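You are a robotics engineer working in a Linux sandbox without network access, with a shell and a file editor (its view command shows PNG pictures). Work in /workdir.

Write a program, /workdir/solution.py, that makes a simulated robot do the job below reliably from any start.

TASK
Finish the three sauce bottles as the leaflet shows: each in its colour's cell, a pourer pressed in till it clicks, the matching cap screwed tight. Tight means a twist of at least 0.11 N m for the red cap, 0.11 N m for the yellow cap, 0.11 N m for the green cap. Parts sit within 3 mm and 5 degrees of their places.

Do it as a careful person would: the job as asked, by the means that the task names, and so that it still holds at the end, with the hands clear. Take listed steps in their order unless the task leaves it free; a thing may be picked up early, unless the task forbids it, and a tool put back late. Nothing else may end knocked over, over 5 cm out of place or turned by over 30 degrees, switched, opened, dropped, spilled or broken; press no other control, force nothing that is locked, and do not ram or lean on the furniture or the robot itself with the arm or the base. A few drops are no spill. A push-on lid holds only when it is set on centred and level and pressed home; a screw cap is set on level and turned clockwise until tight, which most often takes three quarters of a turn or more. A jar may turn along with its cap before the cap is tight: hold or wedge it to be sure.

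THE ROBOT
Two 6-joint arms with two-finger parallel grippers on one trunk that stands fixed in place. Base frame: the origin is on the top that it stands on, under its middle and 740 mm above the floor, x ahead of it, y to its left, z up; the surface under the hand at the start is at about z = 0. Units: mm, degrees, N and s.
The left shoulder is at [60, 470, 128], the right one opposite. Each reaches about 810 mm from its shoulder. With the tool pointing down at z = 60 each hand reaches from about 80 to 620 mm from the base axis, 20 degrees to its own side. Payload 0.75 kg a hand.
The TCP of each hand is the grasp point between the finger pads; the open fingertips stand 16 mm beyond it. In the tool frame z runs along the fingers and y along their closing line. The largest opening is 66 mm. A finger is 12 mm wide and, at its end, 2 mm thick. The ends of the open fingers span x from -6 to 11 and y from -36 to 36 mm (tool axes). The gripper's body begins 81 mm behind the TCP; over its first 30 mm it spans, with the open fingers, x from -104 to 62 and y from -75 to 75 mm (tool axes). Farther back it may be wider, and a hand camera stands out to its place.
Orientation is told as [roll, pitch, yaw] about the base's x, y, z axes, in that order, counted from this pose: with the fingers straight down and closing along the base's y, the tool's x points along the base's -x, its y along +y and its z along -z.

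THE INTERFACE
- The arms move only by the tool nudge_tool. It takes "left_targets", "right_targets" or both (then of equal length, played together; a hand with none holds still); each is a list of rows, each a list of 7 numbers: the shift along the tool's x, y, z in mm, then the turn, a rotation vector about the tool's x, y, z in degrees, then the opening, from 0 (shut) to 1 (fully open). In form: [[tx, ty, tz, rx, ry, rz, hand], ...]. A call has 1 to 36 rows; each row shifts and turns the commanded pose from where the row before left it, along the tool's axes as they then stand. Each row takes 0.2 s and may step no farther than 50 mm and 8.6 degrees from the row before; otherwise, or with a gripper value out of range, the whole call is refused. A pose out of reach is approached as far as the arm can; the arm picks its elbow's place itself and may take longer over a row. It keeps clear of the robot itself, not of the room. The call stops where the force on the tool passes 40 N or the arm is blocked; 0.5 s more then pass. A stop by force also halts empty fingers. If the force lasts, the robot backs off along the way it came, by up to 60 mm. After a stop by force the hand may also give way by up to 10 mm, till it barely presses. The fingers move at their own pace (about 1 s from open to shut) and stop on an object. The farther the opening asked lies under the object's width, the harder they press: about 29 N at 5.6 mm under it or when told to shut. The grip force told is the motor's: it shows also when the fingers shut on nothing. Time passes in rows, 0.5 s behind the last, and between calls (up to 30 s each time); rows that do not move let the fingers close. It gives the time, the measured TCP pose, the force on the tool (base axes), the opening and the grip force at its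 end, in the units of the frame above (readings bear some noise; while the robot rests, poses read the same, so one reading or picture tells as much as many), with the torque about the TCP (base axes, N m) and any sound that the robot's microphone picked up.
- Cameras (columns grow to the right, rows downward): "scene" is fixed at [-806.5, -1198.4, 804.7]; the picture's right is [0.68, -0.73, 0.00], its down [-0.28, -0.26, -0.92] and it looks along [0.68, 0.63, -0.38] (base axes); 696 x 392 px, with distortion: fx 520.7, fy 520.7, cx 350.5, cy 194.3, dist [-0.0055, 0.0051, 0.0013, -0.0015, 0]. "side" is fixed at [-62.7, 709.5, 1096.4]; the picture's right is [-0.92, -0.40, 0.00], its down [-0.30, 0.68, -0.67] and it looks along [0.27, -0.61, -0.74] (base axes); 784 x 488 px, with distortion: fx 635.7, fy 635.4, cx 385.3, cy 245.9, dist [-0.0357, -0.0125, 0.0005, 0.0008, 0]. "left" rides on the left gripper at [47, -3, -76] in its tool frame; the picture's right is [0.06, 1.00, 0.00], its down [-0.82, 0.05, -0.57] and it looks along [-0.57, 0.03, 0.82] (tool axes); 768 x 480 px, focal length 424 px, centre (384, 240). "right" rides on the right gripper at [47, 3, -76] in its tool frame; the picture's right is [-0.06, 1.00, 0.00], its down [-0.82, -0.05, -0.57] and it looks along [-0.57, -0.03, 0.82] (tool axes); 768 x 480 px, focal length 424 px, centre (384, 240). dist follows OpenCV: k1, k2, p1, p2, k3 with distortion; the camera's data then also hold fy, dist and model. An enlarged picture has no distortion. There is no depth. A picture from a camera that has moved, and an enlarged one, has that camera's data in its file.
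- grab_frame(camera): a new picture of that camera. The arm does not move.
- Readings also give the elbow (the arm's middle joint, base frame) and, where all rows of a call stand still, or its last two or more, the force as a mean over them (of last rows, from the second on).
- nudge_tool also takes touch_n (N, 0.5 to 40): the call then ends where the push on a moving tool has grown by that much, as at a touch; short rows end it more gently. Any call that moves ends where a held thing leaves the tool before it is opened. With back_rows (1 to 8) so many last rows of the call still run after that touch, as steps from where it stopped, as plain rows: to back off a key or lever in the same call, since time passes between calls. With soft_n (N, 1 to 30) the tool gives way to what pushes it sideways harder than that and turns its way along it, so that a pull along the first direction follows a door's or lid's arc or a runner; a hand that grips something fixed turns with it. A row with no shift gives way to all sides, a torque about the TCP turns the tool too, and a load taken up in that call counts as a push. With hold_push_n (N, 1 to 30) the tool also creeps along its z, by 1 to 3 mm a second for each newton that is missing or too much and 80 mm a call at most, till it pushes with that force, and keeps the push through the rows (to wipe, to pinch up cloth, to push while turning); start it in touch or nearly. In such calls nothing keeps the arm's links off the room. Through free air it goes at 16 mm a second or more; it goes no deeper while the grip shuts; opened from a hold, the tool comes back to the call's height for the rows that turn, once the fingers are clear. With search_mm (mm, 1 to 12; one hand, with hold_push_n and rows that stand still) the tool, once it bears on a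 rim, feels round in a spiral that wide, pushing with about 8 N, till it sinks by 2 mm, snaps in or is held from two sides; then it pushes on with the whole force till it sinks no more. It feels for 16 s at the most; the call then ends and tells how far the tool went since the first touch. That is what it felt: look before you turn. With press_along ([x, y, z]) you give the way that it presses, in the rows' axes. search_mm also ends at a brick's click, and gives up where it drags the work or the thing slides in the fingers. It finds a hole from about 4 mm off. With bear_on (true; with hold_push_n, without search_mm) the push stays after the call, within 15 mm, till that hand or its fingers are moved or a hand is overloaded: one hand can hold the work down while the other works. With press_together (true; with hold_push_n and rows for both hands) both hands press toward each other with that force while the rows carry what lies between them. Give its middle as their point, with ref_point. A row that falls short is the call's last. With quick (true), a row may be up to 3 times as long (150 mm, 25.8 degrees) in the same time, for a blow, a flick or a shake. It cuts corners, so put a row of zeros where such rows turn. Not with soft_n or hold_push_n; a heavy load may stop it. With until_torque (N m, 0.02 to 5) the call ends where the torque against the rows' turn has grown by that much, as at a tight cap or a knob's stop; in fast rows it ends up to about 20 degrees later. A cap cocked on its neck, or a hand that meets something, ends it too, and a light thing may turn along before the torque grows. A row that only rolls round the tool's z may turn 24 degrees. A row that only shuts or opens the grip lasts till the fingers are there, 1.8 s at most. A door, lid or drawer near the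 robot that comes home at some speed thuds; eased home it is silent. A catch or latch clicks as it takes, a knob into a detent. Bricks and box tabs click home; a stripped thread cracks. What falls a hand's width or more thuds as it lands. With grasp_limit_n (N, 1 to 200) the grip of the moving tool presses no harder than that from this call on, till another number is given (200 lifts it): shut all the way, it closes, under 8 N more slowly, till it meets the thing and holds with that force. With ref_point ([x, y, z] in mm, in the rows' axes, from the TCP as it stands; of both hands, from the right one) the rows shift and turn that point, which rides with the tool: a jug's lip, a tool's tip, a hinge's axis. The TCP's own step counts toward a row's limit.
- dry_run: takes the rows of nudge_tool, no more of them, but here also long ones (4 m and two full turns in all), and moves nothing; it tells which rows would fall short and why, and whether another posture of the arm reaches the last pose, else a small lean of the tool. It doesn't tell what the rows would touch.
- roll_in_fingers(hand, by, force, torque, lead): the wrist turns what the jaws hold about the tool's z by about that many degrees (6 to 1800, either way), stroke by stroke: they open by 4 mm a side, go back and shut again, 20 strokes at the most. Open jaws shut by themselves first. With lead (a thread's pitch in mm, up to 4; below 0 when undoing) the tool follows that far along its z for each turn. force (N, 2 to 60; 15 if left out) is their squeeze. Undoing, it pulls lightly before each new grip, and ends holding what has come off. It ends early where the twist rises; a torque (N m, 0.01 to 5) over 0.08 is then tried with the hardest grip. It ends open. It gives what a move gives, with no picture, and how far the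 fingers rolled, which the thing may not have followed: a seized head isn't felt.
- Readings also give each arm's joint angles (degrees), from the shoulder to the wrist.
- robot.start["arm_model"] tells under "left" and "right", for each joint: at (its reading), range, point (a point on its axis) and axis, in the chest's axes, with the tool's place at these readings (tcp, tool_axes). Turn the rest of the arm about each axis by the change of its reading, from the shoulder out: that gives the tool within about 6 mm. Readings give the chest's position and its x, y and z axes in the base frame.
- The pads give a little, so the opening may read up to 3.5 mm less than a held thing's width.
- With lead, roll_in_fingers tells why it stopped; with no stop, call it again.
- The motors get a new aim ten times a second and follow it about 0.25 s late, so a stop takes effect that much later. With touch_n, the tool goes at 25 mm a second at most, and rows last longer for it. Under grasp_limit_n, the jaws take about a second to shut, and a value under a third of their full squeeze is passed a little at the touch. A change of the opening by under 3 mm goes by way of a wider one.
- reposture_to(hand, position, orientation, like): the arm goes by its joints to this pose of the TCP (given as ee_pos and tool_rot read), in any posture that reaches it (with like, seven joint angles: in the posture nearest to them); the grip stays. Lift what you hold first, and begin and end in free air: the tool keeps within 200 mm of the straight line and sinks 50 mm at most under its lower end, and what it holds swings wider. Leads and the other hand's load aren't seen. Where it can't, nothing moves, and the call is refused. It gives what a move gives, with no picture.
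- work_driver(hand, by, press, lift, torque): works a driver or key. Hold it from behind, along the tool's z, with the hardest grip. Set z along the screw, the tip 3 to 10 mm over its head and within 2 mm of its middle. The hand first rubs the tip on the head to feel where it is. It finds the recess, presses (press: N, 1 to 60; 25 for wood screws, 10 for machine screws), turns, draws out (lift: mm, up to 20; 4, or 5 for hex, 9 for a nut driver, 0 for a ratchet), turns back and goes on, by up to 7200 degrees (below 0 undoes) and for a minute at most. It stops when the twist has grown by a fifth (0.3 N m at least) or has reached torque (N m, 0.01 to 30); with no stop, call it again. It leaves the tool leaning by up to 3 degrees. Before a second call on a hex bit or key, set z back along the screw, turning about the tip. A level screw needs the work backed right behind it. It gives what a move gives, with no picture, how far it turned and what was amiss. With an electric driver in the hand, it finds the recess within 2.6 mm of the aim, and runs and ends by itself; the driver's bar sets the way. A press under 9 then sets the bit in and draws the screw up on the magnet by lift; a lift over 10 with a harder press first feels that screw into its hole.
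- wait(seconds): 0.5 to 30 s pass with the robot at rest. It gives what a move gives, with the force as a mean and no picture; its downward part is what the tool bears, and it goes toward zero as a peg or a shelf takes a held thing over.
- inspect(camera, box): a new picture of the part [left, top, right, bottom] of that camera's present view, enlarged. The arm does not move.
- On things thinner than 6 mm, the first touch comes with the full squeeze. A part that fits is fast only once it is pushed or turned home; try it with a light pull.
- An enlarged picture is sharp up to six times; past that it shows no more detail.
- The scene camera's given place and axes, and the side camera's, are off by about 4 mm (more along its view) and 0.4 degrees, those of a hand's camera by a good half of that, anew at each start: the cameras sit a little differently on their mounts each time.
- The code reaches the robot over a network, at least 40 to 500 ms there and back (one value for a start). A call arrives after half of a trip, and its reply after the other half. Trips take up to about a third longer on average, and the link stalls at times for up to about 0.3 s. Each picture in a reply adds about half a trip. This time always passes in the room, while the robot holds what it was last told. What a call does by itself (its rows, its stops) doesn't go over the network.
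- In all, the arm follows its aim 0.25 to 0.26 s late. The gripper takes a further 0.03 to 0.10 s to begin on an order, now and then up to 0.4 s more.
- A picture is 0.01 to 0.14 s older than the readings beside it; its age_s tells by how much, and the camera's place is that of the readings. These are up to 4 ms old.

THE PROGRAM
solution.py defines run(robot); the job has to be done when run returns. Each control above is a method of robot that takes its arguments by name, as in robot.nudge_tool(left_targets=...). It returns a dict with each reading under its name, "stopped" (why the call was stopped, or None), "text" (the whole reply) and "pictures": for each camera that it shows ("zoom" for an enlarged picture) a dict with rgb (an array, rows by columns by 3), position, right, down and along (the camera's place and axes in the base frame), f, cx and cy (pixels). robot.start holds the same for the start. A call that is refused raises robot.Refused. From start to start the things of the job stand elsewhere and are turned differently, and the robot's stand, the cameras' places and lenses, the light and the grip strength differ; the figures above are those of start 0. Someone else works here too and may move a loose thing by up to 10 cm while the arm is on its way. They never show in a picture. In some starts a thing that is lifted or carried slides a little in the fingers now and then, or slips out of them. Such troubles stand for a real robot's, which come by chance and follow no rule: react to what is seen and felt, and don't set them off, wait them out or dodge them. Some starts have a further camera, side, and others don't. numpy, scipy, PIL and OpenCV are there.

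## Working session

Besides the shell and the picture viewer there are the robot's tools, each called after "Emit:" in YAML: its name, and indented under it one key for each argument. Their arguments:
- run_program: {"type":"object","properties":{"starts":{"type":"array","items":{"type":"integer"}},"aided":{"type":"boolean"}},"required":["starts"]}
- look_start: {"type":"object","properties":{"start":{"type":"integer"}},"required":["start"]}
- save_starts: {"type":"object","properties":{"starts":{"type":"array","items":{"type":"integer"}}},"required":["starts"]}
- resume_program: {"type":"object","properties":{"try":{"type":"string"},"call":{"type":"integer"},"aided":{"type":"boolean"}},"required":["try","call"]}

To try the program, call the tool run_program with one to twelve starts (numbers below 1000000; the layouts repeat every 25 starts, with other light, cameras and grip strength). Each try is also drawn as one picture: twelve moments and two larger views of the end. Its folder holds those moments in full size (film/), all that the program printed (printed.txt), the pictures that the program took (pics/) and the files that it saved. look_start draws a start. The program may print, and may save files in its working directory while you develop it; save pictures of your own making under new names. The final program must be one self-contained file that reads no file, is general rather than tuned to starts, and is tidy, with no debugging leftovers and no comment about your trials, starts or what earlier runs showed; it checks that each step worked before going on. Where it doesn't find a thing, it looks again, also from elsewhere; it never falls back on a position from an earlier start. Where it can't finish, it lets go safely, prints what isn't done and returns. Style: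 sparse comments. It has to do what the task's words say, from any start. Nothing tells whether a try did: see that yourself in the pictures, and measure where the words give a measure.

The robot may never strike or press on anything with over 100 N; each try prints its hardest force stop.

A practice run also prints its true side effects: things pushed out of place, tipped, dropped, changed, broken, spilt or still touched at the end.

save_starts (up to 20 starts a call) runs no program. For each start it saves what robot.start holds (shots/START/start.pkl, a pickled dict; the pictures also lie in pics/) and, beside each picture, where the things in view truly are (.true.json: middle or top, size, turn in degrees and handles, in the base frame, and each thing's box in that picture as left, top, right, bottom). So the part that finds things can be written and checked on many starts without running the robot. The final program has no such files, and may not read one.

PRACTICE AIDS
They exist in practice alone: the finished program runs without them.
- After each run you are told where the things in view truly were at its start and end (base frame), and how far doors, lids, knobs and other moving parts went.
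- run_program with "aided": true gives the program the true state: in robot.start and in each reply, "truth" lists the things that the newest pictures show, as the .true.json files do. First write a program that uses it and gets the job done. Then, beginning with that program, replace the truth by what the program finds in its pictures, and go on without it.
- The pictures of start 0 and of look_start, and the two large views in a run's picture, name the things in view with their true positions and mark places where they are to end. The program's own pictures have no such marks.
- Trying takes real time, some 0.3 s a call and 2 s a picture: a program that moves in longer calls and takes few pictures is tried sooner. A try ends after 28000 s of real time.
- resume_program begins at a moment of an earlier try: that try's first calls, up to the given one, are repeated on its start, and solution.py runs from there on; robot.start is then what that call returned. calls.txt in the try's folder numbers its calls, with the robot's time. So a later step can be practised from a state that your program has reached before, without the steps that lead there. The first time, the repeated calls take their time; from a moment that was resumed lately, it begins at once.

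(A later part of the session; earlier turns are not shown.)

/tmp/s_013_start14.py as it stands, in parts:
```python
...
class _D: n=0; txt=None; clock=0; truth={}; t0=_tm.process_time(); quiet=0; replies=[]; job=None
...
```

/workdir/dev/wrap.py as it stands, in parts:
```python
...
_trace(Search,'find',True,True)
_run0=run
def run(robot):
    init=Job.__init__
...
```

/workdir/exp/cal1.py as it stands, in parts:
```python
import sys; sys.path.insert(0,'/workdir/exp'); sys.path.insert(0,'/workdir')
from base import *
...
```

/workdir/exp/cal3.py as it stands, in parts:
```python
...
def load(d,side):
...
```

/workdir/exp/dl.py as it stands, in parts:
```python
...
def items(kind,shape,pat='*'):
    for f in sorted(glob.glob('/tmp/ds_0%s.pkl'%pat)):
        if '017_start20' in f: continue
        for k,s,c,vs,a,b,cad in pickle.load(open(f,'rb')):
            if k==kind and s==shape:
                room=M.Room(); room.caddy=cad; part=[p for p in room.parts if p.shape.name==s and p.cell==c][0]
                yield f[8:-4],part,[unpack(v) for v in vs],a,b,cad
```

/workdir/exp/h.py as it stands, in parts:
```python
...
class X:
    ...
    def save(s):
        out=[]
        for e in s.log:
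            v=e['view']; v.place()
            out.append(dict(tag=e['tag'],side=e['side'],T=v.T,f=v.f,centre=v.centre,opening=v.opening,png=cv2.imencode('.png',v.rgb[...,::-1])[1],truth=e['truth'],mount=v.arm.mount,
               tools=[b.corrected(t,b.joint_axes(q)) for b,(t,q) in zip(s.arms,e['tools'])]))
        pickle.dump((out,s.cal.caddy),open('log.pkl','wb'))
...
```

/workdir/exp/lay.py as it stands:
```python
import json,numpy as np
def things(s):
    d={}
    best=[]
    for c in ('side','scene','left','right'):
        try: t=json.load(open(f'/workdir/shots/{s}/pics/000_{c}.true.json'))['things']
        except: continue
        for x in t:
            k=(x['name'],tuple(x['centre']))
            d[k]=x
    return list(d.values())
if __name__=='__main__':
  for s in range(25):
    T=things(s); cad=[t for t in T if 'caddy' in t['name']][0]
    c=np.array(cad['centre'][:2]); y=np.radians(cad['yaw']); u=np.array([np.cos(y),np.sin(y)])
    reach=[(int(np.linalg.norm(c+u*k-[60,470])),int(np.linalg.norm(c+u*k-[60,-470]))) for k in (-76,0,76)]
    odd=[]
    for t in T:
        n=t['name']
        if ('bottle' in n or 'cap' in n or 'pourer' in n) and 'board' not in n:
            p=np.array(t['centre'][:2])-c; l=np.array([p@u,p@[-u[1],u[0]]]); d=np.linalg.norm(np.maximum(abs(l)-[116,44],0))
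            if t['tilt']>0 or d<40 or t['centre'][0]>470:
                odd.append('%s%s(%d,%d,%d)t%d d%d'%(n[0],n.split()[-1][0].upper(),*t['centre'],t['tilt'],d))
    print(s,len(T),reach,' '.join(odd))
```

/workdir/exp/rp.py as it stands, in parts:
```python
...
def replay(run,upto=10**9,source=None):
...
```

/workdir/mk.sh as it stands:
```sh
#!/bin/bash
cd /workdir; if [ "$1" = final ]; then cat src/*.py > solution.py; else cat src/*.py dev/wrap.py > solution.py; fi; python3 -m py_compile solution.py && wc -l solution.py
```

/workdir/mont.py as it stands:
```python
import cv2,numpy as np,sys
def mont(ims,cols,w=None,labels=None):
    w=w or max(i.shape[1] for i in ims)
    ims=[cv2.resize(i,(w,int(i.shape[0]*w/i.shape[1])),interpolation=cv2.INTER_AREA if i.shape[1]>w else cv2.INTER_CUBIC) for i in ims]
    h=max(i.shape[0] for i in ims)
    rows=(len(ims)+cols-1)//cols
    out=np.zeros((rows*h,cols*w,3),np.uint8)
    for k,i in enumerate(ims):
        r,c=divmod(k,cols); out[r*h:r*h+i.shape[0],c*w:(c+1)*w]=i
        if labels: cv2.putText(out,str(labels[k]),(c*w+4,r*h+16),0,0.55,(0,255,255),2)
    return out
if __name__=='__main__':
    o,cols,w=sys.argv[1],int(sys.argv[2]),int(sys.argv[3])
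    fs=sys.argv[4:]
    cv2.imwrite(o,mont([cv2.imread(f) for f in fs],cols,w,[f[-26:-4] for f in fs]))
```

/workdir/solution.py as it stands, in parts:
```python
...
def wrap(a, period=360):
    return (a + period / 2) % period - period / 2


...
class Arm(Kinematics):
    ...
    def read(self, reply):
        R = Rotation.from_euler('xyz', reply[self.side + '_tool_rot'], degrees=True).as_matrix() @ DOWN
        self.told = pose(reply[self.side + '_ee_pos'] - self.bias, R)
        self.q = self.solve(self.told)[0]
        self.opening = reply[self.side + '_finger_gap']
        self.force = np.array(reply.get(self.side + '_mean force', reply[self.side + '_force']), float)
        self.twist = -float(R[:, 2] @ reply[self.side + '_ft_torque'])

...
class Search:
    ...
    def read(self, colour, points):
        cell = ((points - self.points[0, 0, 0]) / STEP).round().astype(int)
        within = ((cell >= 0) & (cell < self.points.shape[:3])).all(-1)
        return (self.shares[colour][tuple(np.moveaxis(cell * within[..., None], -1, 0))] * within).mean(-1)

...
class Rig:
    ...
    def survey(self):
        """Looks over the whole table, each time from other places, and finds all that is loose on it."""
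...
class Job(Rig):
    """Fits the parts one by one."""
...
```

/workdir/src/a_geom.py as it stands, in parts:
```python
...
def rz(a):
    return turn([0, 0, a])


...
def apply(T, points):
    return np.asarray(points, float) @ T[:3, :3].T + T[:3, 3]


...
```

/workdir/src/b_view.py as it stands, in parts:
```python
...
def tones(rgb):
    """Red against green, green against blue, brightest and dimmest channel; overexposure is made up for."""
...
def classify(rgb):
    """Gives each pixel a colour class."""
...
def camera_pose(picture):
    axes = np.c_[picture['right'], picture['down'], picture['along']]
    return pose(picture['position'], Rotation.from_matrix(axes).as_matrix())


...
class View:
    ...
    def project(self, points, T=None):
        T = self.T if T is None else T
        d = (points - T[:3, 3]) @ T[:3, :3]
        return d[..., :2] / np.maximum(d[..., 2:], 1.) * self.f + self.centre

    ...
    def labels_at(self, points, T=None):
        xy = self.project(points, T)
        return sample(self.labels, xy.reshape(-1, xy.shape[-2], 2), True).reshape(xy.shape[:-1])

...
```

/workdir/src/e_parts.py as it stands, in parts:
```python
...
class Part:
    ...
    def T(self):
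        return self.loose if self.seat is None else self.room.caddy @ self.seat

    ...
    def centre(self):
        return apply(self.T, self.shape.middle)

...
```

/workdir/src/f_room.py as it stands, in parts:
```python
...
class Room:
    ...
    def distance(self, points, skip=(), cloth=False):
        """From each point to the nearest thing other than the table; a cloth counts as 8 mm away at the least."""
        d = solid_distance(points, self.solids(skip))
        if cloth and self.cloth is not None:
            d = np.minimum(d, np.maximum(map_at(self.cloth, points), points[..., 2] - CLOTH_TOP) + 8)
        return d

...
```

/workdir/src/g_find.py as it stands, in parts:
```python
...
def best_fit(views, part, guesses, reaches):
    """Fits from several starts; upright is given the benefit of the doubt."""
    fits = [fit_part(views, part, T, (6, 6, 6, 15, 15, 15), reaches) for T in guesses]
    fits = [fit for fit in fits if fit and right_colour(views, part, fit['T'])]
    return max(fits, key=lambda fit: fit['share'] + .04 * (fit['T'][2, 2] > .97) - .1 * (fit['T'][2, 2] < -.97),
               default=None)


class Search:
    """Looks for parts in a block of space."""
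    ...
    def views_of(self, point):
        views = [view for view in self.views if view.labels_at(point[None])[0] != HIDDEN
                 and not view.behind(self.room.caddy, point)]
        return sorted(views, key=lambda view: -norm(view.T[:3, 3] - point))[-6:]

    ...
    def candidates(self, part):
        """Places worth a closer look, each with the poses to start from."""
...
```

```bash
cd /workdir; cat exp/rp.py | head -50; echo ------; cat exp/se.py | head -40; echo ------; cat src/f_room.py | sed -n 1,75p
```

```text
"""replay a recorded run with its own solution.py; replay(run, upto) -> module, job, views by call number"""
import sys,glob,pickle,types,os,tempfile
import numpy as np,cv2
class Stop(BaseException): pass
def replay(run,upto=10**9,source=None):
    d=f'/workdir/runs/{run}'; R=pickle.load(open(d+'/replies.pkl','rb'))
    files=sorted(f for f in glob.glob(d+'/pics/*.png'))
    start=[f for f in files if os.path.basename(f).startswith('000_')]; files=[f for f in files if f not in start]
    class Rob:
        class Refused(Exception): pass
        def __init__(s): s.start=R[0][2]; s.k=0; s.p=0
        def __getattr__(s,name):
            def f(**kw):
                s.k+=1
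                if s.k>upto or s.k>=len(R): raise Stop
                n,_,r=R[s.k]
                if n!=name: print('diverged at',s.k); raise Stop
                for c,p in r['pictures'].items(): p['rgb']=cv2.imread(files[s.p])[...,::-1].copy(); s.p+=1
                return r
            return f
    M=types.ModuleType('M'); exec(compile(open(source or d+'/solution.py').read(),'SOL','exec'),M.__dict__)
    os.makedirs('/tmp/rp',exist_ok=True); os.chdir('/tmp/rp'); views={}; look=M.Arm.look
    def keep(self):
        v=look(self); views[v.n]=v; return v
    M.Arm.look=keep
    try: M.run(Rob())
    except Stop: pass
    os.chdir('/workdir')
    return M,M._D.job,views
if __name__=='__main__':
    M,job,views=replay(sys.argv[1])
    out={n:dict(T=v.T,tool=v.tool,f=v.f,centre=v.centre,opening=v.opening,rgb=v.rgb,labels=v.labels,over_caddy=v.over_caddy) for n,v in views.items()}
    pickle.dump((out,job.room.caddy),open('/tmp/views_%s.pkl'%sys.argv[1],'wb'))
------
from cm import *
res={}
for d in sorted(glob.glob('/workdir/runs/01[5-8]*')):
    try: L=[l.split() for l in open(d+'/out.txt')]; R=pickle.load(open(d+'/replies.pkl','rb'))
    except Exception: continue
    for l in L:
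        if l[2:4]==['>','advance']: part=l[4][1:4]
        if l[2:4] in(['>','fasten'],['>','set_down']): what=l[3]
        if l[2:4]==['>','let_go']:
            n=int(l[0]); k=l[4]+'_ee_pos'; z=[np.array(R[n+i][2][k]) for i in range(3)]
            res.setdefault((what,part),[]).append((z[1][2]-z[0][2],z[2][2]-z[1][2],M.norm((z[1]-z[0])[:2]),M.norm((z[2]-z[1])[:2])))
for k,v in sorted(res.items()):
    v=np.array(v); print(k,len(v),*[np.percentile(v[:,i],[0,10,50,90,100] if i<2 else [50,100]) for i in range(4)])
------
# ---------------------------------------------------------------- the room

def finger_points():
    levels = [-57, -48, -38, -29, -21, -14, -7, 0, 6, 11, 16]
    sections = zip(levels, np.interp(levels, [-50, -38, -20, 0, 16], [-28, -22, -15, -7, -1.5]),
                   np.interp(levels, [-50, -38, -20, 0, 16], [28, 22, 17, 12, 9]),
                   np.interp(levels, [-48, -40, -20, 0, 16], [45, 27, 18, 9, 2]))
    return np.array([(x, y, z, 0) for z, a, b, thick in sections for x in (a, (a + b) / 2, b) for y in (0, thick)])


FINGER = finger_points()
# Balls (x, y, z, radius) that cover the rail, the two cameras and the wrist.
PALM = np.array([(x, y, -88, 22) for x in (-23, 17) for y in (-63, -32, 0, 32, 63)] +
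                [(51, -12, -82, 18), (51, 12, -82, 18), (-96, 0, -116, 33), (-62, 0, -116, 33)] +
                [(0, 0, z, 46) for z in (-130, -165, -200)], float)
LEAFLET_LEAN, CLOTH_TOP = 26., 50.


def hand_balls(opening):
    finger = FINGER + [0, opening / 2, 0, 0]
    return np.concatenate([finger, finger * [1, -1, 1, 1], PALM])


def solid_distance(points, solids):
    """Signed distance to the nearest of boxes (pose, three half sizes) and cylinders (pose, radius, half height)."""
    frames = np.array([T for T, _ in solids])
    halves = np.array([half if len(half) == 3 else (half[0], np.inf, half[1]) for _, half in solids])
    axes = frames[:, :3, :3].transpose(2, 0, 1)
    x, y, z = abs(axes @ points.reshape(-1, 3).T - (axes * frames[:, :3, 3]).sum(2, keepdims=True))
    x = np.where(np.isinf(halves[:, 1:2]), np.sqrt(x * x + y * y), x)
    x, y, z = x - halves[:, :1], y - halves[:, 1:2], z - halves[:, 2:]
    outside = np.sqrt(np.maximum(x, 0) ** 2 + np.maximum(y, 0) ** 2 + np.maximum(z, 0) ** 2)
    return (outside + np.minimum(np.maximum(np.maximum(x, y), z), 0)).min(0).reshape(points.shape[:-1])


class Room:
    """What is known to stand on the table."""

    def __init__(self):
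        self.caddy, self.leaflet, self.cloth, self.seen, self.boards = None, None, None, None, []
        self.parts = [Part(self, shape, cell) for shape in (CAP, BOTTLE, POURER) for cell in COLOURS]

    def solids(self, skip=()):
        """The leaflet's frame has its origin amid its foot line and x pointing away from the robot."""
        foot, width = (pose([465, 0, 0]), 370) if self.leaflet is None else (self.leaflet, 214)
        found = [(pose(), (58, 75)), (pose(), (38, 130)), (pose([-10, 0, 0]), (28, 700)),
                 (foot @ pose(R=ry(LEAFLET_LEAN)) @ pose([60, 0, 130]), (64, width, 172))]
        found += [(pose([55, y, 0]), half) for y in (-470, 470) for half in ((110, 25), (75, 170))] + self.boards
        if self.caddy is not None:
            found.append((self.caddy @ pose(UP * CADDY_TOP / 2), (*CADDY_HALF, CADDY_TOP / 2)))
        for part in self.parts:
            if part.T is not None and part not in skip:
                found += part.shape.solids_at(part.T)
        return found

    def distance(self, points, skip=(), cloth=False):
        """From each point to the nearest thing other than the table; a cloth counts as 8 mm away at the least."""
        d = solid_distance(points, self.solids(skip))
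        if cloth and self.cloth is not None:
            d = np.minimum(d, np.maximum(map_at(self.cloth, points), points[..., 2] - CLOTH_TOP) + 8)
        return d

    def clearance(self, arm, qs, opening=None, skip=()):
        """How near hand, forearm and load come to anything at each set of joint angles.

        With an opening given the hand is at work: then its load, and the table under its fingers, don't count.
        """
        balls = hand_balls(opening or arm.opening)
        if arm.held and not opening:
            load = arm.held.shape.balls
            balls = np.r_[balls, np.c_[apply(arm.hold, load[:, :3]), load[:, 3]]]
        points = []
        for q in qs:
            joints = arm.joint_axes(q)
            forearm = np.linspace(joints[0][2], joints[0][3], 6)[1:5]
```

View /workdir/runs/023_start104/film.png

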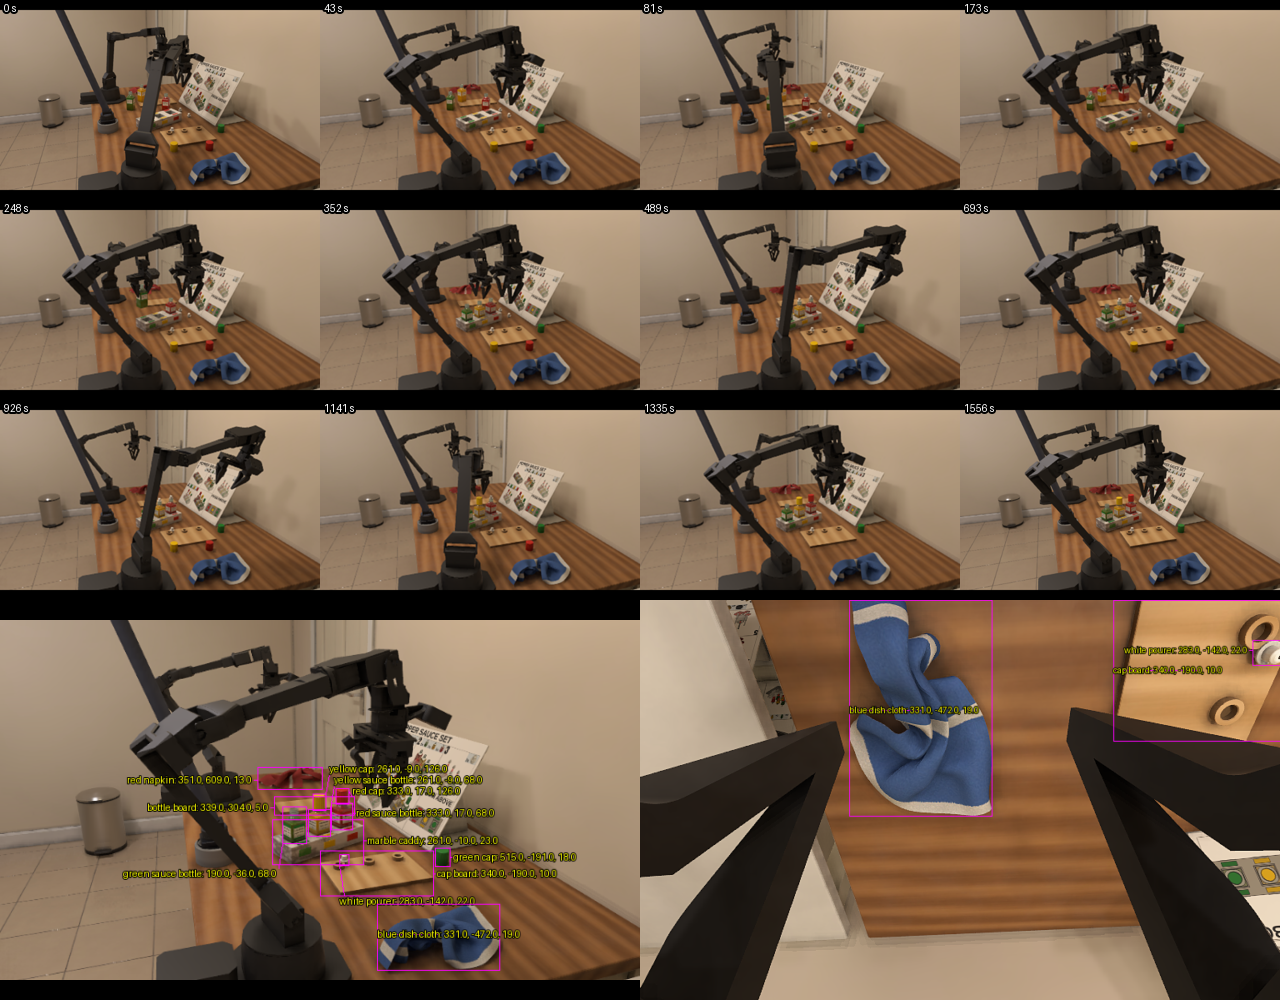

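```bash
cd /workdir; cp solution.py /tmp/final_023.py; cp solution.py v/final_023.py; python3 - <<'E'
p='/workdir/dev/wrap.py'; s=open(p).read()
s=s.replace("_DEAF=2","_DEAF=0; _ONLY_SURVEY=1")
s=s.replace("_run0=run\n","""if _ONLY_SURVEY:
    def _work(self):
        for _ in range(_ONLY_SURVEY): self.survey(); print('missing:',[str(p) for p in self.room.parts if p.T is None])
    Job.work=_work
_run0=run
""")
open(p,'w').write(s)
E
./mk.sh
```

```text
2203 solution.py
```

Emit:
run_program:
  starts: [104]
  aided: true

```text
start 104: the program ran to its end; ended at 103 s after 55 calls; force stops 0; side effects: none; picture: runs/024_start104/film.png
truly, at the start (base frame, mm): marble caddy middle [261.0, -10.0, 23.0], turned -160.0 degrees; red sauce bottle middle [347.0, 141.0, 56.0], turned -119.0 degrees; yellow sauce bottle middle [249.0, 340.0, 66.0], turned -62.0 degrees; green sauce bottle middle [158.0, 241.0, 56.0], turned -30.0 degrees; white pourer middle [441.0, 22.0, 12.0], turned 136.0 degrees; red cap middle [382.0, -323.0, 18.0], turned -7.0 degrees; white pourer middle [427.0, 116.0, 12.0], turned -168.0 degrees; yellow cap middle [239.0, -286.0, 18.0], turned -90.0 degrees; white pourer middle [283.0, -142.0, 22.0], turned 72.0 degrees; green cap middle [515.0, -191.0, 18.0], turned 139.0 degrees; cap board middle [340.0, -190.0, 10.0], turned -90.0 degrees; bottle board middle [339.0, 304.0, 5.0], turned -91.0 degrees; pepper sauce leaflet middle [595.0, 84.0, 133.0], turned -85.0 degrees
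truly, at the end (base frame, mm): marble caddy middle [261.0, -10.0, 23.0], turned -160.0 degrees; red sauce bottle middle [347.0, 141.0, 56.0], turned -119.0 degrees; yellow sauce bottle middle [249.0, 340.0, 66.0], turned -62.0 degrees; green sauce bottle middle [158.0, 241.0, 56.0], turned -30.0 degrees; white pourer middle [441.0, 22.0, 12.0], turned 136.0 degrees; red cap middle [382.0, -323.0, 18.0], turned -7.0 degrees; white pourer middle [427.0, 116.0, 12.0], turned -168.0 degrees; yellow cap middle [239.0, -286.0, 18.0], turned -90.0 degrees; white pourer middle [283.0, -142.0, 22.0], turned 72.0 degrees; green cap middle [515.0, -191.0, 18.0], turned 139.0 degrees; blue dish cloth middle [331.0, -472.0, 19.0]; cap board middle [340.0, -190.0, 10.0], turned -90.0 degrees; pepper sauce leaflet middle [595.0, 84.0, 133.0], turned -85.0 degrees; bottle board middle [339.0, 304.0, 5.0], turned -91.0 degrees
missing: ['pourer of the green cell']
55 calls
```

```bash
cd /workdir; cat > exp/nf.py <<'E'
import sys,pickle; sys.path.insert(0,'/workdir/exp')
from rp import *
np.set_printoptions(precision=2,suppress=True,linewidth=200)
M,job,views=replay(sys.argv[1]); room=job.room
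print([(T[:3,3].round(),h) for T,h in room.boards]); print([(str(p),None if p.T is None else p.centre.round()) for p in room.parts])
vs=[v for n,v in sorted(views.items())]
part=[p for p in room.parts if p.T is None][0]
S=M.Search(room,vs[:18],M.TABLE_LOW,M.TABLE_HIGH); M._D.quiet=1
for seed,g in S.candidates(part):
    f=M.best_fit(S.views_of(seed),part,g,(8,5,3,2,1))
    print(seed,len(S.views_of(seed)),f and (round(f['share'],2),M.apply(f['T'],part.shape.middle),f['T'][:3,2],room.distance(M.apply(f['T'],part.shape.middle),[part])))
p=np.array(eval(sys.argv[2]),float); ims=[]
for v in vs[:18]:
    xy=v.project(p[None])[0]
    if v.labels_at(p[None])[0]!=M.HIDDEN:
        c=cv2.getRectSubPix(v.rgb[...,::-1].copy(),(80,80),tuple(map(float,xy)))
        pal=np.array([(60,110,160),(0,0,255),(0,255,255),(0,200,0),(255,255,255),(0,0,0),(255,0,0),(128,128,128)],np.uint8)
        l=cv2.getRectSubPix(pal[v.labels],(80,80),tuple(map(float,xy.round())))
        ims.append(cv2.resize(np.vstack([c,l]),None,fx=2,fy=2,interpolation=0))
cv2.imwrite('/workdir/v/nf.png',np.hstack(ims))
E
OMP_NUM_THREADS=1 python3 exp/nf.py 024_start104 '(279,-144,22)'
```

```text
missing: ['pourer of the green cell']
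55 calls
[(array([340., 300.,   0.]), (120, 50, 10)), (array([ 336., -192.,    0.]), (110, 75, 10)), (array([ 259., -155.,    0.]), (14, 20)), (array([ 336., -155.,    0.]), (14, 20)), (array([ 413., -155.,    0.]), (14, 20))]
[('cap of the red cell', array([ 379., -326.,   18.])), ('cap of the yellow cell', array([ 236., -287.,   19.])), ('cap of the green cell', array([ 512., -194.,   18.])), ('bottle of the red cell', array([347., 139.,  57.])), ('bottle of the yellow cell', array([250., 338.,  66.])), ('bottle of the green cell', array([158., 240.,  56.])), ('pourer of the red cell', array([426., 113.,  13.])), ('pourer of the yellow cell', array([440.,  19.,  13.])), ('pourer of the green cell', None)]
[ 308. -260.    2.] 6 (np.float64(0.12), array([ 307.2, -260.6,    1.5]), array([0.1, 0.1, 1. ]), array(-6.4))
[ 368. -260.    2.] 6 (np.float64(0.21), array([ 369.3, -259.9,    8.7]), array([-1., -0., -0.]), array(-1.3))
[ 424. -256.    2.] 6 (np.float64(0.19), array([ 419.4, -260.3,    9.1]), array([-1., -0., -0.]), array(-0.9))
[ 272. -256.    2.] 6 (np.float64(0.18), array([ 269.4, -259. ,    7.8]), array([-1. , -0.1,  0. ]), array(-2.2))
[ 440. -204.    2.] 6 (np.float64(0.18), array([ 440.6, -203.2,    6.3]), array([ 0.1,  1. , -0. ]), array(-3.7))
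[ 440. -124.    2.] 6 (np.float64(0.3), array([ 441.2, -130.5,    5.9]), array([ 0., -1.,  0.]), array(-4.1))
[ 232. -248.    2.] 6 (np.float64(0.13), array([ 236.2, -247.2,    9.5]), array([-0.2, -0.1,  1. ]), array(-0.5))
[ 380. -204.    2.] 6 None
[ 444. -500.    2.] 5 (np.float64(0.4), array([ 441.1, -496. ,    7.3]), array([-0.4, -0.9,  0.3]), array(165.9))
[ 444. -408.   14.] 6 (np.float64(0.3), array([ 441.2, -409.7,   15.2]), array([-0.2, -0.1,  1. ]), array(89.2))
```

View /workdir/v/nf.png

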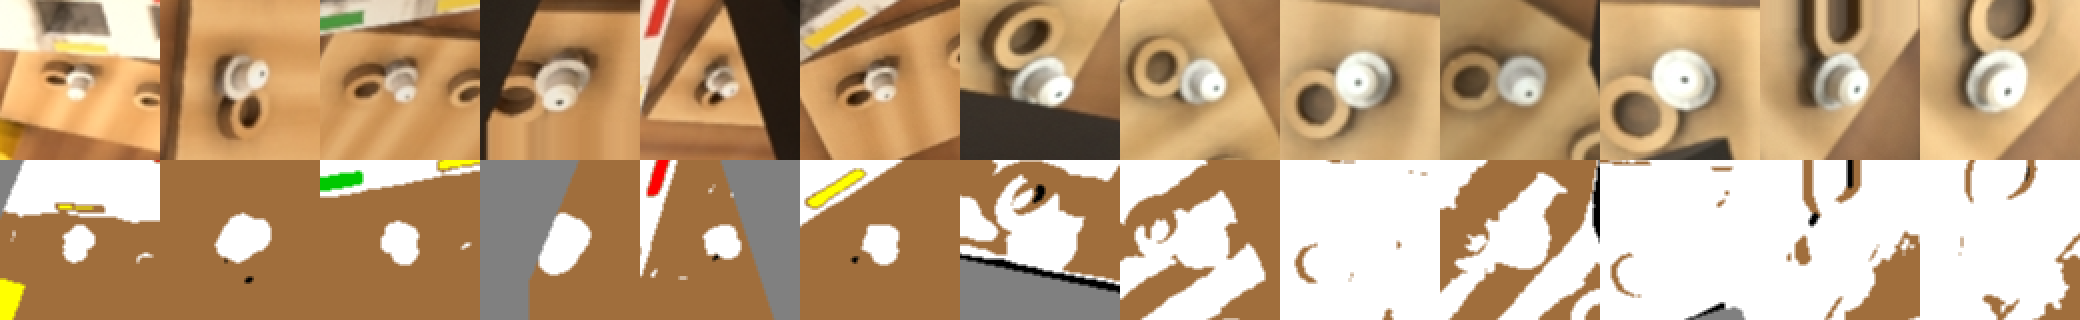

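```bash
cd /workdir; sed -n 1,150p src/b_view.py
```

```text
# ---------------------------------------------------------------- pictures

def tones(rgb):
    """Red against green, green against blue, brightest and dimmest channel; overexposure is made up for."""
    r, g, b = np.moveaxis(rgb, -1, 0)
    g = g + 45 * np.clip((g - 247) / 7, 0, 1)
    r = r + np.maximum(1.25 * g - r, 0) * np.clip((r - 247) / 7, 0, 1)
    return (np.log((r + 4) / (g + 4)), np.log((g + 11) / (b + 11)),
            np.maximum(np.maximum(r, g), b), np.minimum(np.minimum(r, g), b))


def amber(u, top):
    """Above zero for yellow, below for green; green sauce in the shade comes near to yellow in hue."""
    return u - np.maximum(.52 - top / 520, .08)


def classify(rgb):
    """Gives each pixel a colour class."""
    u, v, top, _ = tones(cv2.GaussianBlur(rgb, (0, 0), .8))
    labels = np.full(u.shape, WOOD, np.uint8)
    labels[u + v < .58] = PALE
    labels[(u > .68) & (u > v + .2)] = RED
    labels[(v > .68) & (v > u + .38)] = YELLOW
    labels[(amber(u, top) < 0) & (v > u + .35) & (v > .2)] = GREEN
    labels[(u < 0) & (v < -.1)] = BLUE
    labels[(top < 62) & (labels != GREEN) & (labels != RED) | (top < 25)] = DARK
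    return labels


def likeness(rgb, colours):
    """How well each row of pixels suits its class, from 0 to 1."""
    u, v, top, low = tones(rgb)
    suits = [np.minimum((.85 - np.log((top + 10) / (low + 10))) / .4, (top - 35) / 40),
             np.minimum(u - .55, u - v - .05) / .25,
             np.minimum(np.minimum(v - .5, v - u - .2), 2 * amber(u, top) + .36) / .3,
             np.minimum(.2 - amber(u, top), v - u - .2) / .3]
    return np.clip(np.select([colours[:, None] == c for c in (PALE, RED, YELLOW, GREEN)], suits), 0, 1)


def sample(image, xy, nearest=False):
    xy = np.clip(xy, -9999, 9999).astype(np.float32)
    if nearest:
        return cv2.remap(image, xy, None, cv2.INTER_NEAREST, borderValue=HIDDEN)
    return cv2.remap(image, xy, None, cv2.INTER_LINEAR, borderMode=cv2.BORDER_REPLICATE)


def camera_pose(picture):
    axes = np.c_[picture['right'], picture['down'], picture['along']]
    return pose(picture['position'], Rotation.from_matrix(axes).as_matrix())


# One finger as the hand camera sees it; y counts outward from its pad.
FINGER_OUTLINE = np.array([(9, 0, 15.7), (-1.4, 0, 15.7), (-22.5, 5.3, -49), (0, 70, -62), (29.5, 70, -47),
                           (29.5, 18, -47), (19, 27, -38), (9, 1.5, 15.7)])


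class View:
    """One picture of a hand camera, with the readings that place it."""

    def __init__(self, picture, arm):
        self.arm, self.opening = arm, arm.opening
        self.rgb, self.f = picture['rgb'], picture['f']
        self.centre = np.array([picture['cx'], picture['cy']]) - .5
        self.told, self.joints = camera_pose(picture), arm.joint_axes(arm.q)
        self.place()
        self.sort_pixels()
        self.over_caddy = None

    def place(self):
        self.T = self.arm.corrected(self.told @ inv(self.arm.mount), self.joints) @ self.arm.mount

    @property
    def tool(self):
        return self.T @ inv(self.arm.mount) @ self.arm.fingers

    def sort_pixels(self):
        self.labels = classify(self.rgb.astype(np.float32))
        for side in (-1, 1):
            self.hide(self.project(apply(self.tool, (FINGER_OUTLINE + [0, self.opening / 2, 0]) * [1, side, 1])))

    def hide(self, polygon):
        polygon = [polygon.round().astype(np.int32)]
        cv2.fillPoly(self.labels, polygon, HIDDEN)
        cv2.polylines(self.labels, polygon, True, HIDDEN, 5)

    def project(self, points, T=None):
        T = self.T if T is None else T
        d = (points - T[:3, 3]) @ T[:3, :3]
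        return d[..., :2] / np.maximum(d[..., 2:], 1.) * self.f + self.centre

    def rays(self, xy):
        xy = np.atleast_2d(xy)
        return np.c_[(xy - self.centre) / self.f, np.ones(len(xy))] @ self.T[:3, :3].T

    def on_level(self, xy, z):
        d = self.rays(xy)
        return self.T[:3, 3] + d * ((z - self.T[2, 3]) / np.minimum(d[:, 2], -1e-3))[:, None]

    def labels_at(self, points, T=None):
        xy = self.project(points, T)
        return sample(self.labels, xy.reshape(-1, xy.shape[-2], 2), True).reshape(xy.shape[:-1])

    def normals(self, points, along, out, T=None):
        """The pixels of points on edges, and the edges' normals there, pointing the way of out."""
        xy = self.project(points, T)
        along = self.project(points + along * .5, T) - xy
        normals = np.c_[along[:, 1], -along[:, 0]] / (np.linalg.norm(along, axis=1)[:, None] + 1e-9)
        return xy, normals * np.sign(((self.project(points + out * .5, T) - xy) * normals).sum(1))[:, None]

    def slopes(self, points, normals, origin, T=None):
        """How far points move along picture normals for a small motion about origin."""
        T = self.T if T is None else T
        d = (points - T[:3, 3]) @ T[:3, :3]
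        g = np.c_[normals, -(normals * d[:, :2]).sum(1) / d[:, 2]] * (self.f / d[:, 2:]) @ T[:3, :3].T
        return np.c_[g, np.cross(points - origin, g) * RAD]

    def edges(self, xy, normals, inside, outside, reach):
        """Finds along each normal where an inside class gives way to an outside one (bit masks)."""
        steps = np.arange(-reach - 4, reach + 5.)
        bits = 1 << sample(self.labels, xy[:, None] + normals[:, None] * steps[:, None], True).astype(int)
        a, b = (bits & inside[:, None] > 0) * 1., (bits & outside[:, None] > 0) * 1.
        n = 2 * reach + 1
        score = sum(a[:, k:k + n] + b[:, k + 6:k + 6 + n] for k in range(3))
        score += .1 * (a[:, 3:3 + n] - a[:, 5:5 + n]) - .2 * abs(steps[4:-4]) / reach
        return score.max(1) > 4.5, self.sharpen(xy, normals, steps[4 + score.argmax(1)])

    def borders(self, xy, normals, colours, reach, plain):
        """Finds along each normal where a part's colour ends; plain is the weight of any other step in colour."""
        steps = np.arange(-reach - 3, reach + 4.)
        line = sample(self.rgb, xy[:, None] + normals[:, None] * steps[:, None]).astype(np.float32)
        line = (line[:, 1:] + line[:, :-1]) / 2
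        like, level = likeness(line, colours), np.log(line + 25)
        score = like[:, :-5] - like[:, 5:]
        score += plain * np.minimum(np.linalg.norm(level[:, 1:-4] - level[:, 4:-1], axis=2) / .5, 1)
        best = (score + .3 * (like[:, 2:-3] - like[:, 3:-2]) - .15 * abs(steps[3:-3]) / reach).argmax(1)
        return score[np.arange(len(xy)), best] > .35, self.sharpen(xy, normals, steps[3 + best])

    def sharpen(self, xy, normals, coarse):
        fine = np.arange(-3, 3.01, .25)
        line = sample(self.rgb, xy[:, None] + normals[:, None] * (coarse[:, None] + fine)[..., None]).astype(float)
        first, last = line[:, :3].mean(1), line[:, -3:].mean(1)
        step = first - last
        share = ((line - last[:, None]) * step[:, None]).sum(2) / ((step ** 2).sum(1)[:, None] + 1)
        return coarse - 3.125 + np.clip(share, 0, 1).sum(1) * .25

    def behind(self, caddy, points):
        """Which points the caddy's top hides."""
        eye = self.T[:3, 3]
        d = points - eye
        crossing = (eye - caddy[:3, 3] + d * (CADDY_TOP - eye[2]) / np.minimum(d[..., 2:], -1)) @ caddy[:3, :2]
```

Emit:
save_starts:
  starts: [104,200,201,202,203,204,205,206,207,208,209,210,211,212,213,214,215,216,217,218]

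```text
shots/104: start.pkl, pics/000_scene.true.json, pics/000_right.true.json, pics/000_left.true.json, pics/000_side.true.json
shots/200: start.pkl, pics/000_scene.true.json, pics/000_right.true.json, pics/000_left.true.json, pics/000_side.true.json
shots/201: start.pkl, pics/000_scene.true.json, pics/000_right.true.json, pics/000_left.true.json, pics/000_side.true.json
shots/202: start.pkl, pics/000_scene.true.json, pics/000_right.true.json, pics/000_left.true.json, pics/000_side.true.json
shots/203: start.pkl, pics/000_scene.true.json, pics/000_right.true.json, pics/000_left.true.json, pics/000_side.true.json
shots/204: start.pkl, pics/000_scene.true.json, pics/000_right.true.json, pics/000_left.true.json, pics/000_side.true.json
shots/205: start.pkl, pics/000_scene.true.json, pics/000_right.true.json, pics/000_left.true.json, pics/000_side.true.json
shots/206: start.pkl, pics/000_scene.true.json, pics/000_right.true.json, pics/000_left.true.json, pics/000_side.true.json
shots/207: start.pkl, pics/000_scene.true.json, pics/000_right.true.json, pics/000_left.true.json, pics/000_side.true.json
shots/208: start.pkl, pics/000_scene.true.json, pics/000_right.true.json, pics/000_left.true.json, pics/000_side.true.json
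shots/209: start.pkl, pics/000_scene.true.json, pics/000_right.true.json, pics/000_left.true.json, pics/000_side.true.json
shots/210: start.pkl, pics/000_scene.true.json, pics/000_right.true.json, pics/000_left.true.json, pics/000_side.true.json
shots/211: start.pkl, pics/000_scene.true.json, pics/000_right.true.json, pics/000_left.true.json, pics/000_side.true.json
shots/212: start.pkl, pics/000_scene.true.json, pics/000_right.true.json, pics/000_left.true.json, pics/000_side.true.json
shots/213: start.pkl, pics/000_scene.true.json, pics/000_right.true.json, pics/000_left.true.json, pics/000_side.true.json
shots/214: start.pkl, pics/000_scene.true.json, pics/000_right.true.json, pics/000_left.true.json, pics/000_side.true.json
shots/215: start.pkl, pics/000_scene.true.json, pics/000_right.true.json, pics/000_left.true.json, pics/000_side.true.json
shots/216: start.pkl, pics/000_scene.true.json, pics/000_right.true.json, pics/000_left.true.json, pics/000_side.true.json
shots/217: start.pkl, pics/000_scene.true.json, pics/000_right.true.json, pics/000_left.true.json, pics/000_side.true.json
shots/218: start.pkl, pics/000_scene.true.json, pics/000_right.true.json, pics/000_left.true.json, pics/000_side.true.json
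```

```bash
cd /workdir; cat exp/cm.py; python3 -c "
import json;d=json.load(open('shots/4/pics/000_right.true.json'));print(type(d)); print(json.dumps(d)[:900])"; cat shots/4/pics/000_right.json | tr -d ' \n' | head -c 500; echo; grep -n 'classify\|likeness\|tones(\|\.rgb' src/*.py | cut -c1-150
```

```text
from ld import *
from scipy.spatial.transform import Rotation
np.set_printoptions(precision=1)
def track(run,side):
    R=pickle.load(open(f'/workdir/runs/{run}/replies.pkl','rb')); st=R[0][2]; K=M.Kinematics(side,st)
    told=lambda r:M.pose(r[side+'_ee_pos'],Rotation.from_euler('xyz',r[side+'_tool_rot'],degrees=True).as_matrix()@M.DOWN)
    C=told(st)
    for n,(name,kw,r) in enumerate(R):
        if name!='nudge_tool' or side+'_targets' not in kw: continue
        for row in kw[side+'_targets']: C=C@M.pose(row[:3],M.turn(row[3:6]))
        T=told(r); short=r['stopped'] or 'out of reach' in r['text']
        yield n,C,T,M.wrap(K.solve(C)[0]-K.solve(T)[0]),K.solve(T)[0],bool(short),r,kw
        if short: C=T
if __name__=='__main__':
    for n,C,T,d,q,short,r,kw in track(sys.argv[1],sys.argv[2]):
        if int(sys.argv[3])<=n<=int(sys.argv[4]): print(n,(C-T)[:3,3],d,q.round(),'SHORT' if short else '')
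<class 'dict'>
{"time_s": 0.0, "things": [{"name": "marble caddy", "centre": [261.0, -10.0, 23.0], "size": [232.0, 88.0, 46.0], "yaw": -159.0, "tilt": 0, "foot_top_z": [0.0, 46.0], "box": [440, 0, 627, 107]}, {"name": "red sauce bottle", "centre": [347.0, 141.0, 56.0], "size": [42.0, 42.0, 112.0], "yaw": -119.0, "tilt": 0, "foot_top_z": [0.0, 112.0], "box": [664, 0, 768, 91]}, {"name": "yellow sauce bottle", "centre": [249.0, 340.0, 66.0], "size": [42.0, 42.0, 112.0], "yaw": -62.0, "tilt": 0, "foot_top_z": [10.0, 122.0]}, {"name": "green sauce bottle", "centre": [158.0, 241.0, 56.0], "size": [42.0, 42.0, 112.0], "yaw": -30.0, "tilt": 0, "foot_top_z": [0.0, 112.0]}, {"name": "white pourer", "centre": [441.0, 22.0, 12.0], "size": [20.0, 20.0, 24.0], "yaw": 136.0, "tilt": 0, "foot_top_z": [0.0, 24.0], "box": [489, 155, 517, 183]}, {"name": "red cap", "centre": [382.0, -323.0, 18.0], "size": [31.0, 31.0, 3
{"position":[301.7,-52.3,302.4],"right":[0.0578,0.9983,-0.0119],"down":[0.8218,-0.0408,0.5683],"along":[0.5668,-0.0426,-0.8227],"f":424.5,"cx":384.0,"cy":240.0,"age_s":0.04}
src/b_view.py:3:def tones(rgb):
src/b_view.py:17:def classify(rgb):
src/b_view.py:19:    u, v, top, _ = tones(cv2.GaussianBlur(rgb, (0, 0), .8))
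src/b_view.py:30:def likeness(rgb, colours):
src/b_view.py:32:    u, v, top, low = tones(rgb)
src/b_view.py:62:        self.rgb, self.f = picture['rgb'], picture['f']
src/b_view.py:77:        self.labels = classify(self.rgb.astype(np.float32))
src/b_view.py:130:        line = sample(self.rgb, xy[:, None] + normals[:, None] * steps[:, None]).astype(np.float32)
src/b_view.py:132:        like, level = likeness(line, colours), np.log(line + 25)
src/b_view.py:140:        line = sample(self.rgb, xy[:, None] + normals[:, None] * (coarse[:, None] + fine)[..., None]).astype(float)
src/b_view.py:157:    grey = np.log(np.mean([v.rgb.mean(2) for v in views], 0).astype(np.float32) + 20)
src/e_parts.py:195:    images, best = [np.log(view.rgb.min(2) + np.float32(25)) for view in views], np.zeros(3)
src/g_find.py:60:        wood, level = sample(view.labels, xy, True) == WOOD, np.log(sample(view.rgb, xy)[..., 1] + 10.)
src/i_rig.py:32:    rim, inside = [sample(view.rgb, view.project(P)[None])[0].max(1) + 10. for P in (rim, inside)]
```

```bash
cd /workdir; ./mk.sh final >/dev/null; cat exp/ld.py; cat > exp/wb.py <<'E'
import sys,glob,json,pickle,numpy as np,cv2,types
np.set_printoptions(precision=2,suppress=True,linewidth=200)
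M=types.ModuleType('M'); exec(compile(''.join(open(f).read() for f in sorted(glob.glob('/workdir/src/*.py'))),'S','exec'),M.__dict__)
rows=[]
for d in sorted(glob.glob('/workdir/shots/*'),key=lambda d:int(d.split('/')[-1])):
  for side in('left','right'):
    p=json.load(open(f'{d}/pics/000_{side}.json')); th=json.load(open(f'{d}/pics/000_{side}.true.json'))['things']
    rgb=cv2.GaussianBlur(cv2.imread(f'{d}/pics/000_{side}.png')[...,::-1].astype(np.float32),(0,0),1.)
    u,v,top,low=M.tones(rgb); T=M.camera_pose(p)
    yy,xx=np.mgrid[:480,:768]; D=np.stack([(xx-384)/p['f'],(yy-240)/p['f'],xx*0+1],-1)@T[:3,:3].T
    P=T[:3,3]+D*(-T[2,3]/np.minimum(D[...,2],-1e-3))[...,None]
    free=(P[...,0]>120)&(P[...,0]<520)&(abs(P[...,1])<520)&(top>62); board=np.zeros_like(free); white=board.copy()
    for t in th:
        if 'box' in t:
            l,a,r,b=t['box']
            if 'board' not in t['name']: free[max(a-15,0):b+15,max(l-15,0):r+15]=0
            if 'caddy' in t['name'] or 'pourer' in t['name']: white[a:b,l:r]=1
        if 'board' in t['name']:
            L=abs((P-t['centre'])@M.rz(t['yaw'])); board|=(L[...,0]<t['size'][0]/2-22)&(L[...,1]<t['size'][1]/2-22)
    tab=free&~cv2.dilate(board.astype(np.uint8),np.ones((81,81))).astype(bool); board&=free
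    white&=(u+v<.5)&(top>110)&(top<246)&(abs(u-v)<.2)
    med=lambda m:[np.median(a[m]) if m.sum()>300 else np.nan for a in(u,v,top)]
    lab=M.classify(cv2.imread(f'{d}/pics/000_{side}.png')[...,::-1].astype(np.float32))
    rows.append([int(d.split('/')[-1]),side=='right',*med(tab),*med(board),*med(white),(lab[board]==M.PALE).mean() if board.sum()>300 else np.nan])
R=np.array(rows); np.save('/tmp/wb.npy',R)
for r in R[np.argsort(R[:,2]+R[:,3])][np.r_[0:16,16:108:8,-6:0]]: print('%3d %d  tab %.2f %.2f (%.2f) %3.0f | board %.2f %.2f (%.2f) %3.0f | white %.2f %.2f (%.2f) %3.0f | pale on board %.2f'%(r[0],r[1],r[2],r[3],r[2]+r[3],r[4],r[5],r[6],r[5]+r[6],r[7],r[8],r[9],r[8]+r[9],r[10],r[11]))
E
OMP_NUM_THREADS=1 python3 exp/wb.py
```

```text
import sys,glob,pickle,types; sys.path[:0]=['/workdir','/workdir/exp']
import numpy as np,cv2
from mont import mont
from lay import things
np.set_printoptions(linewidth=200,suppress=True,precision=2)
M=types.ModuleType('M'); exec(compile(''.join(open(f).read() for f in sorted(glob.glob('/workdir/src/*.py'))),'ALL','exec'),M.__dict__)
def load(run):
    out,caddy,arms=pickle.load(open(f'/workdir/runs/{run}/log.pkl','rb')); views=[]
    files=sorted(glob.glob(f'/workdir/runs/{run}/pics/*_left.png')+glob.glob(f'/workdir/runs/{run}/pics/*_right.png')); assert len(files)==len(out),(len(files),len(out))
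    for d,fn in zip(out,files):
        v=M.View.__new__(M.View); v.__dict__.update({k:d[k] for k in d if k!='tool'})
        v.arm=types.SimpleNamespace(mount=M.inv(d['tool'])@d['T'],fingers=np.eye(4),side=d['side']); v.place=lambda:None
        v.rgb=cv2.imread(fn)[...,::-1].copy(); v.sort_pixels(); views.append(v)
    return views,caddy
RUNS=['010_start%d'%s for s in (0,1,6,9,13,14,19,22)]
def load2(run):
    out,caddy=pickle.load(open(f'/workdir/runs/{run}/log.pkl','rb'))[:2]; views=[]
    for d in out:
        v=M.View.__new__(M.View); v.__dict__.update({k:d[k] for k in d if k not in('tool','png')})
        tool=d.get('tool',d['T']@M.inv(M.pose([47,0,-76],np.array([[0,1,0],[-.82,0,-.57],[-.57,0,.82]]).T)))
        v.arm=types.SimpleNamespace(mount=M.inv(tool)@d['T'],fingers=np.eye(4),side=d['side']); v.place=lambda:None
        v.rgb=cv2.imdecode(d['png'],1)[...,::-1].copy(); v.sort_pixels(); views.append(v)
    return views,caddy
def load3(run):
    out,caddy=pickle.load(open('/tmp/views_%s.pkl'%run,'rb')); views={}
    for n,d in out.items():
        v=M.View.__new__(M.View); v.__dict__.update({k:d[k] for k in d if k!='tool'}); v.n=n
        v.arm=types.SimpleNamespace(mount=M.inv(d['tool'])@d['T'],fingers=np.eye(4)); v.place=lambda:None; views[n]=v
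    return views,caddy
def crop(v,point,half=24,scale=9):
    xy=v.project(np.array([point]))[0]; r=half*v.f/M.norm(point-v.T[:3,3]); s=scale*half/r
    A=np.array([[s,0,half*scale-s*xy[0]],[0,s,half*scale-s*xy[1]]])
    return cv2.warpAffine(v.rgb[...,::-1],A,(2*half*scale,)*2,flags=cv2.INTER_CUBIC),A
def dots(im,A,xy,c=(255,255,0)):
    for p in np.c_[xy,np.ones(len(xy))]@A.T: cv2.circle(im,(int(p[0]*16),int(p[1]*16)),20,c,-1,16,4)
SV=sorted(f[8:-4] for f in glob.glob('/tmp/sv_*.pkl'))
def load4(run):
    out,caddy,parts,truth=pickle.load(open('/tmp/sv_%s.pkl'%run,'rb')); views=[]
    for n,d in out.items():
        v=M.View.__new__(M.View); v.__dict__.update({k:d[k] for k in d if k not in('tool','png')}); v.n=n
        v.arm=types.SimpleNamespace(mount=M.inv(d['tool'])@d['T'],fingers=np.eye(4),side=d['side']); v.place=lambda:None
        v.rgb=cv2.imdecode(d['png'],1)[...,::-1].copy(); views.append(v)
    return views,caddy,parts,truth
104 1  tab 0.33 0.40 (0.73) 134 | board 0.22 0.38 (0.61) 182 | white 0.02 0.07 (0.09) 158 | pale on board 0.37
  8 0  tab 0.39 0.43 (0.82) 100 | board 0.28 0.43 (0.71) 174 | white 0.08 0.11 (0.18) 198 | pale on board 0.00
 19 0  tab 0.40 0.47 (0.88) 198 | board 0.22 0.43 (0.65) 258 | white nan nan (nan) nan | pale on board 0.00
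 36 0  tab 0.43 0.45 (0.88) 116 | board 0.33 0.42 (0.76) 146 | white 0.10 0.11 (0.21) 193 | pale on board 0.00
206 1  tab 0.41 0.47 (0.89) 157 | board 0.28 0.40 (0.69) 235 | white 0.12 0.13 (0.26) 154 | pale on board 0.14
 27 0  tab 0.40 0.49 (0.89) 154 | board nan nan (nan) nan | white nan nan (nan) nan | pale on board nan
  4 0  tab 0.42 0.48 (0.89) 132 | board 0.30 0.45 (0.75) 175 | white 0.09 0.14 (0.22) 237 | pale on board 0.00
208 0  tab 0.41 0.48 (0.89) 104 | board 0.31 0.46 (0.77) 165 | white 0.09 0.15 (0.24) 196 | pale on board 0.00
 18 1  tab 0.42 0.47 (0.90) 132 | board 0.30 0.44 (0.74) 173 | white 0.10 0.13 (0.23) 203 | pale on board 0.00
 14 0  tab 0.41 0.49 (0.90) 108 | board 0.29 0.45 (0.75) 159 | white 0.08 0.14 (0.22) 189 | pale on board 0.00
206 0  tab 0.43 0.48 (0.91) 152 | board 0.30 0.44 (0.74) 211 | white 0.11 0.13 (0.24) 173 | pale on board 0.00
104 0  tab 0.43 0.48 (0.91) 122 | board 0.32 0.44 (0.76) 158 | white 0.11 0.14 (0.25) 209 | pale on board 0.00
 26 0  tab 0.44 0.47 (0.91) 120 | board 0.35 0.46 (0.81) 158 | white 0.13 0.14 (0.27) 186 | pale on board 0.00
 11 0  tab 0.42 0.49 (0.91) 162 | board 0.31 0.47 (0.78) 207 | white 0.11 0.15 (0.26) 182 | pale on board 0.02
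 39 0  tab 0.46 0.46 (0.92) 133 | board 0.33 0.44 (0.77) 224 | white 0.14 0.14 (0.28) 167 | pale on board 0.00
 12 0  tab 0.44 0.48 (0.92) 145 | board nan nan (nan) nan | white nan nan (nan) nan | pale on board nan
207 1  tab 0.42 0.50 (0.93) 170 | board 0.33 0.49 (0.82) 218 | white 0.13 0.17 (0.30) 190 | pale on board 0.00
212 0  tab 0.45 0.49 (0.94) 161 | board 0.29 0.43 (0.72) 219 | white nan nan (nan) nan | pale on board 0.00
 32 0  tab 0.45 0.50 (0.95) 116 | board 0.35 0.47 (0.82) 161 | white 0.13 0.16 (0.28) 211 | pale on board 0.00
 29 1  tab 0.44 0.52 (0.96) 138 | board 0.33 0.49 (0.82) 181 | white 0.12 0.17 (0.29) 220 | pale on board 0.00
203 1  tab 0.45 0.52 (0.97) 171 | board 0.31 0.46 (0.77) 249 | white nan nan (nan) nan | pale on board 0.00
 36 1  tab 0.49 0.49 (0.98) 124 | board 0.37 0.45 (0.82) 176 | white 0.16 0.14 (0.30) 190 | pale on board 0.00
  6 1  tab 0.45 0.54 (0.98) 121 | board 0.31 0.49 (0.80) 179 | white 0.12 0.19 (0.31) 167 | pale on board 0.00
 38 0  tab 0.46 0.53 (0.99) 135 | board 0.34 0.51 (0.84) 178 | white 0.13 0.18 (0.32) 194 | pale on board 0.00
200 1  tab 0.49 0.51 (1.00) 166 | board 0.36 0.45 (0.81) 223 | white 0.20 0.19 (0.39) 169 | pale on board 0.00
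204 1  tab 0.48 0.52 (1.01) 161 | board 0.36 0.50 (0.87) 224 | white 0.18 0.19 (0.37) 161 | pale on board 0.00
 31 0  tab 0.49 0.53 (1.02) 149 | board 0.35 0.50 (0.85) 217 | white 0.16 0.18 (0.35) 184 | pale on board 0.00
  7 1  tab 0.51 0.52 (1.03) 121 | board 0.39 0.49 (0.87) 170 | white 0.17 0.16 (0.33) 201 | pale on board 0.00
203 0  tab 0.51 0.54 (1.05) 126 | board 0.37 0.51 (0.88) 171 | white 0.17 0.19 (0.36) 181 | pale on board 0.00
 21 0  tab 0.53 0.52 (1.05) 128 | board 0.45 0.51 (0.96) 149 | white 0.21 0.20 (0.41) 193 | pale on board 0.00
 30 1  tab 0.53 0.53 (1.06) 136 | board 0.41 0.49 (0.90) 185 | white 0.21 0.19 (0.40) 171 | pale on board 0.00
  2 1  tab 0.47 0.60 (1.06) 142 | board 0.33 0.53 (0.86) 211 | white 0.15 0.25 (0.40) 194 | pale on board 0.00
 37 1  tab 0.50 0.57 (1.07) 119 | board 0.36 0.51 (0.87) 194 | white 0.17 0.22 (0.39) 191 | pale on board 0.00
205 1  tab 0.55 0.54 (1.09) 136 | board 0.44 0.49 (0.93) 179 | white 0.23 0.19 (0.43) 172 | pale on board 0.00
```

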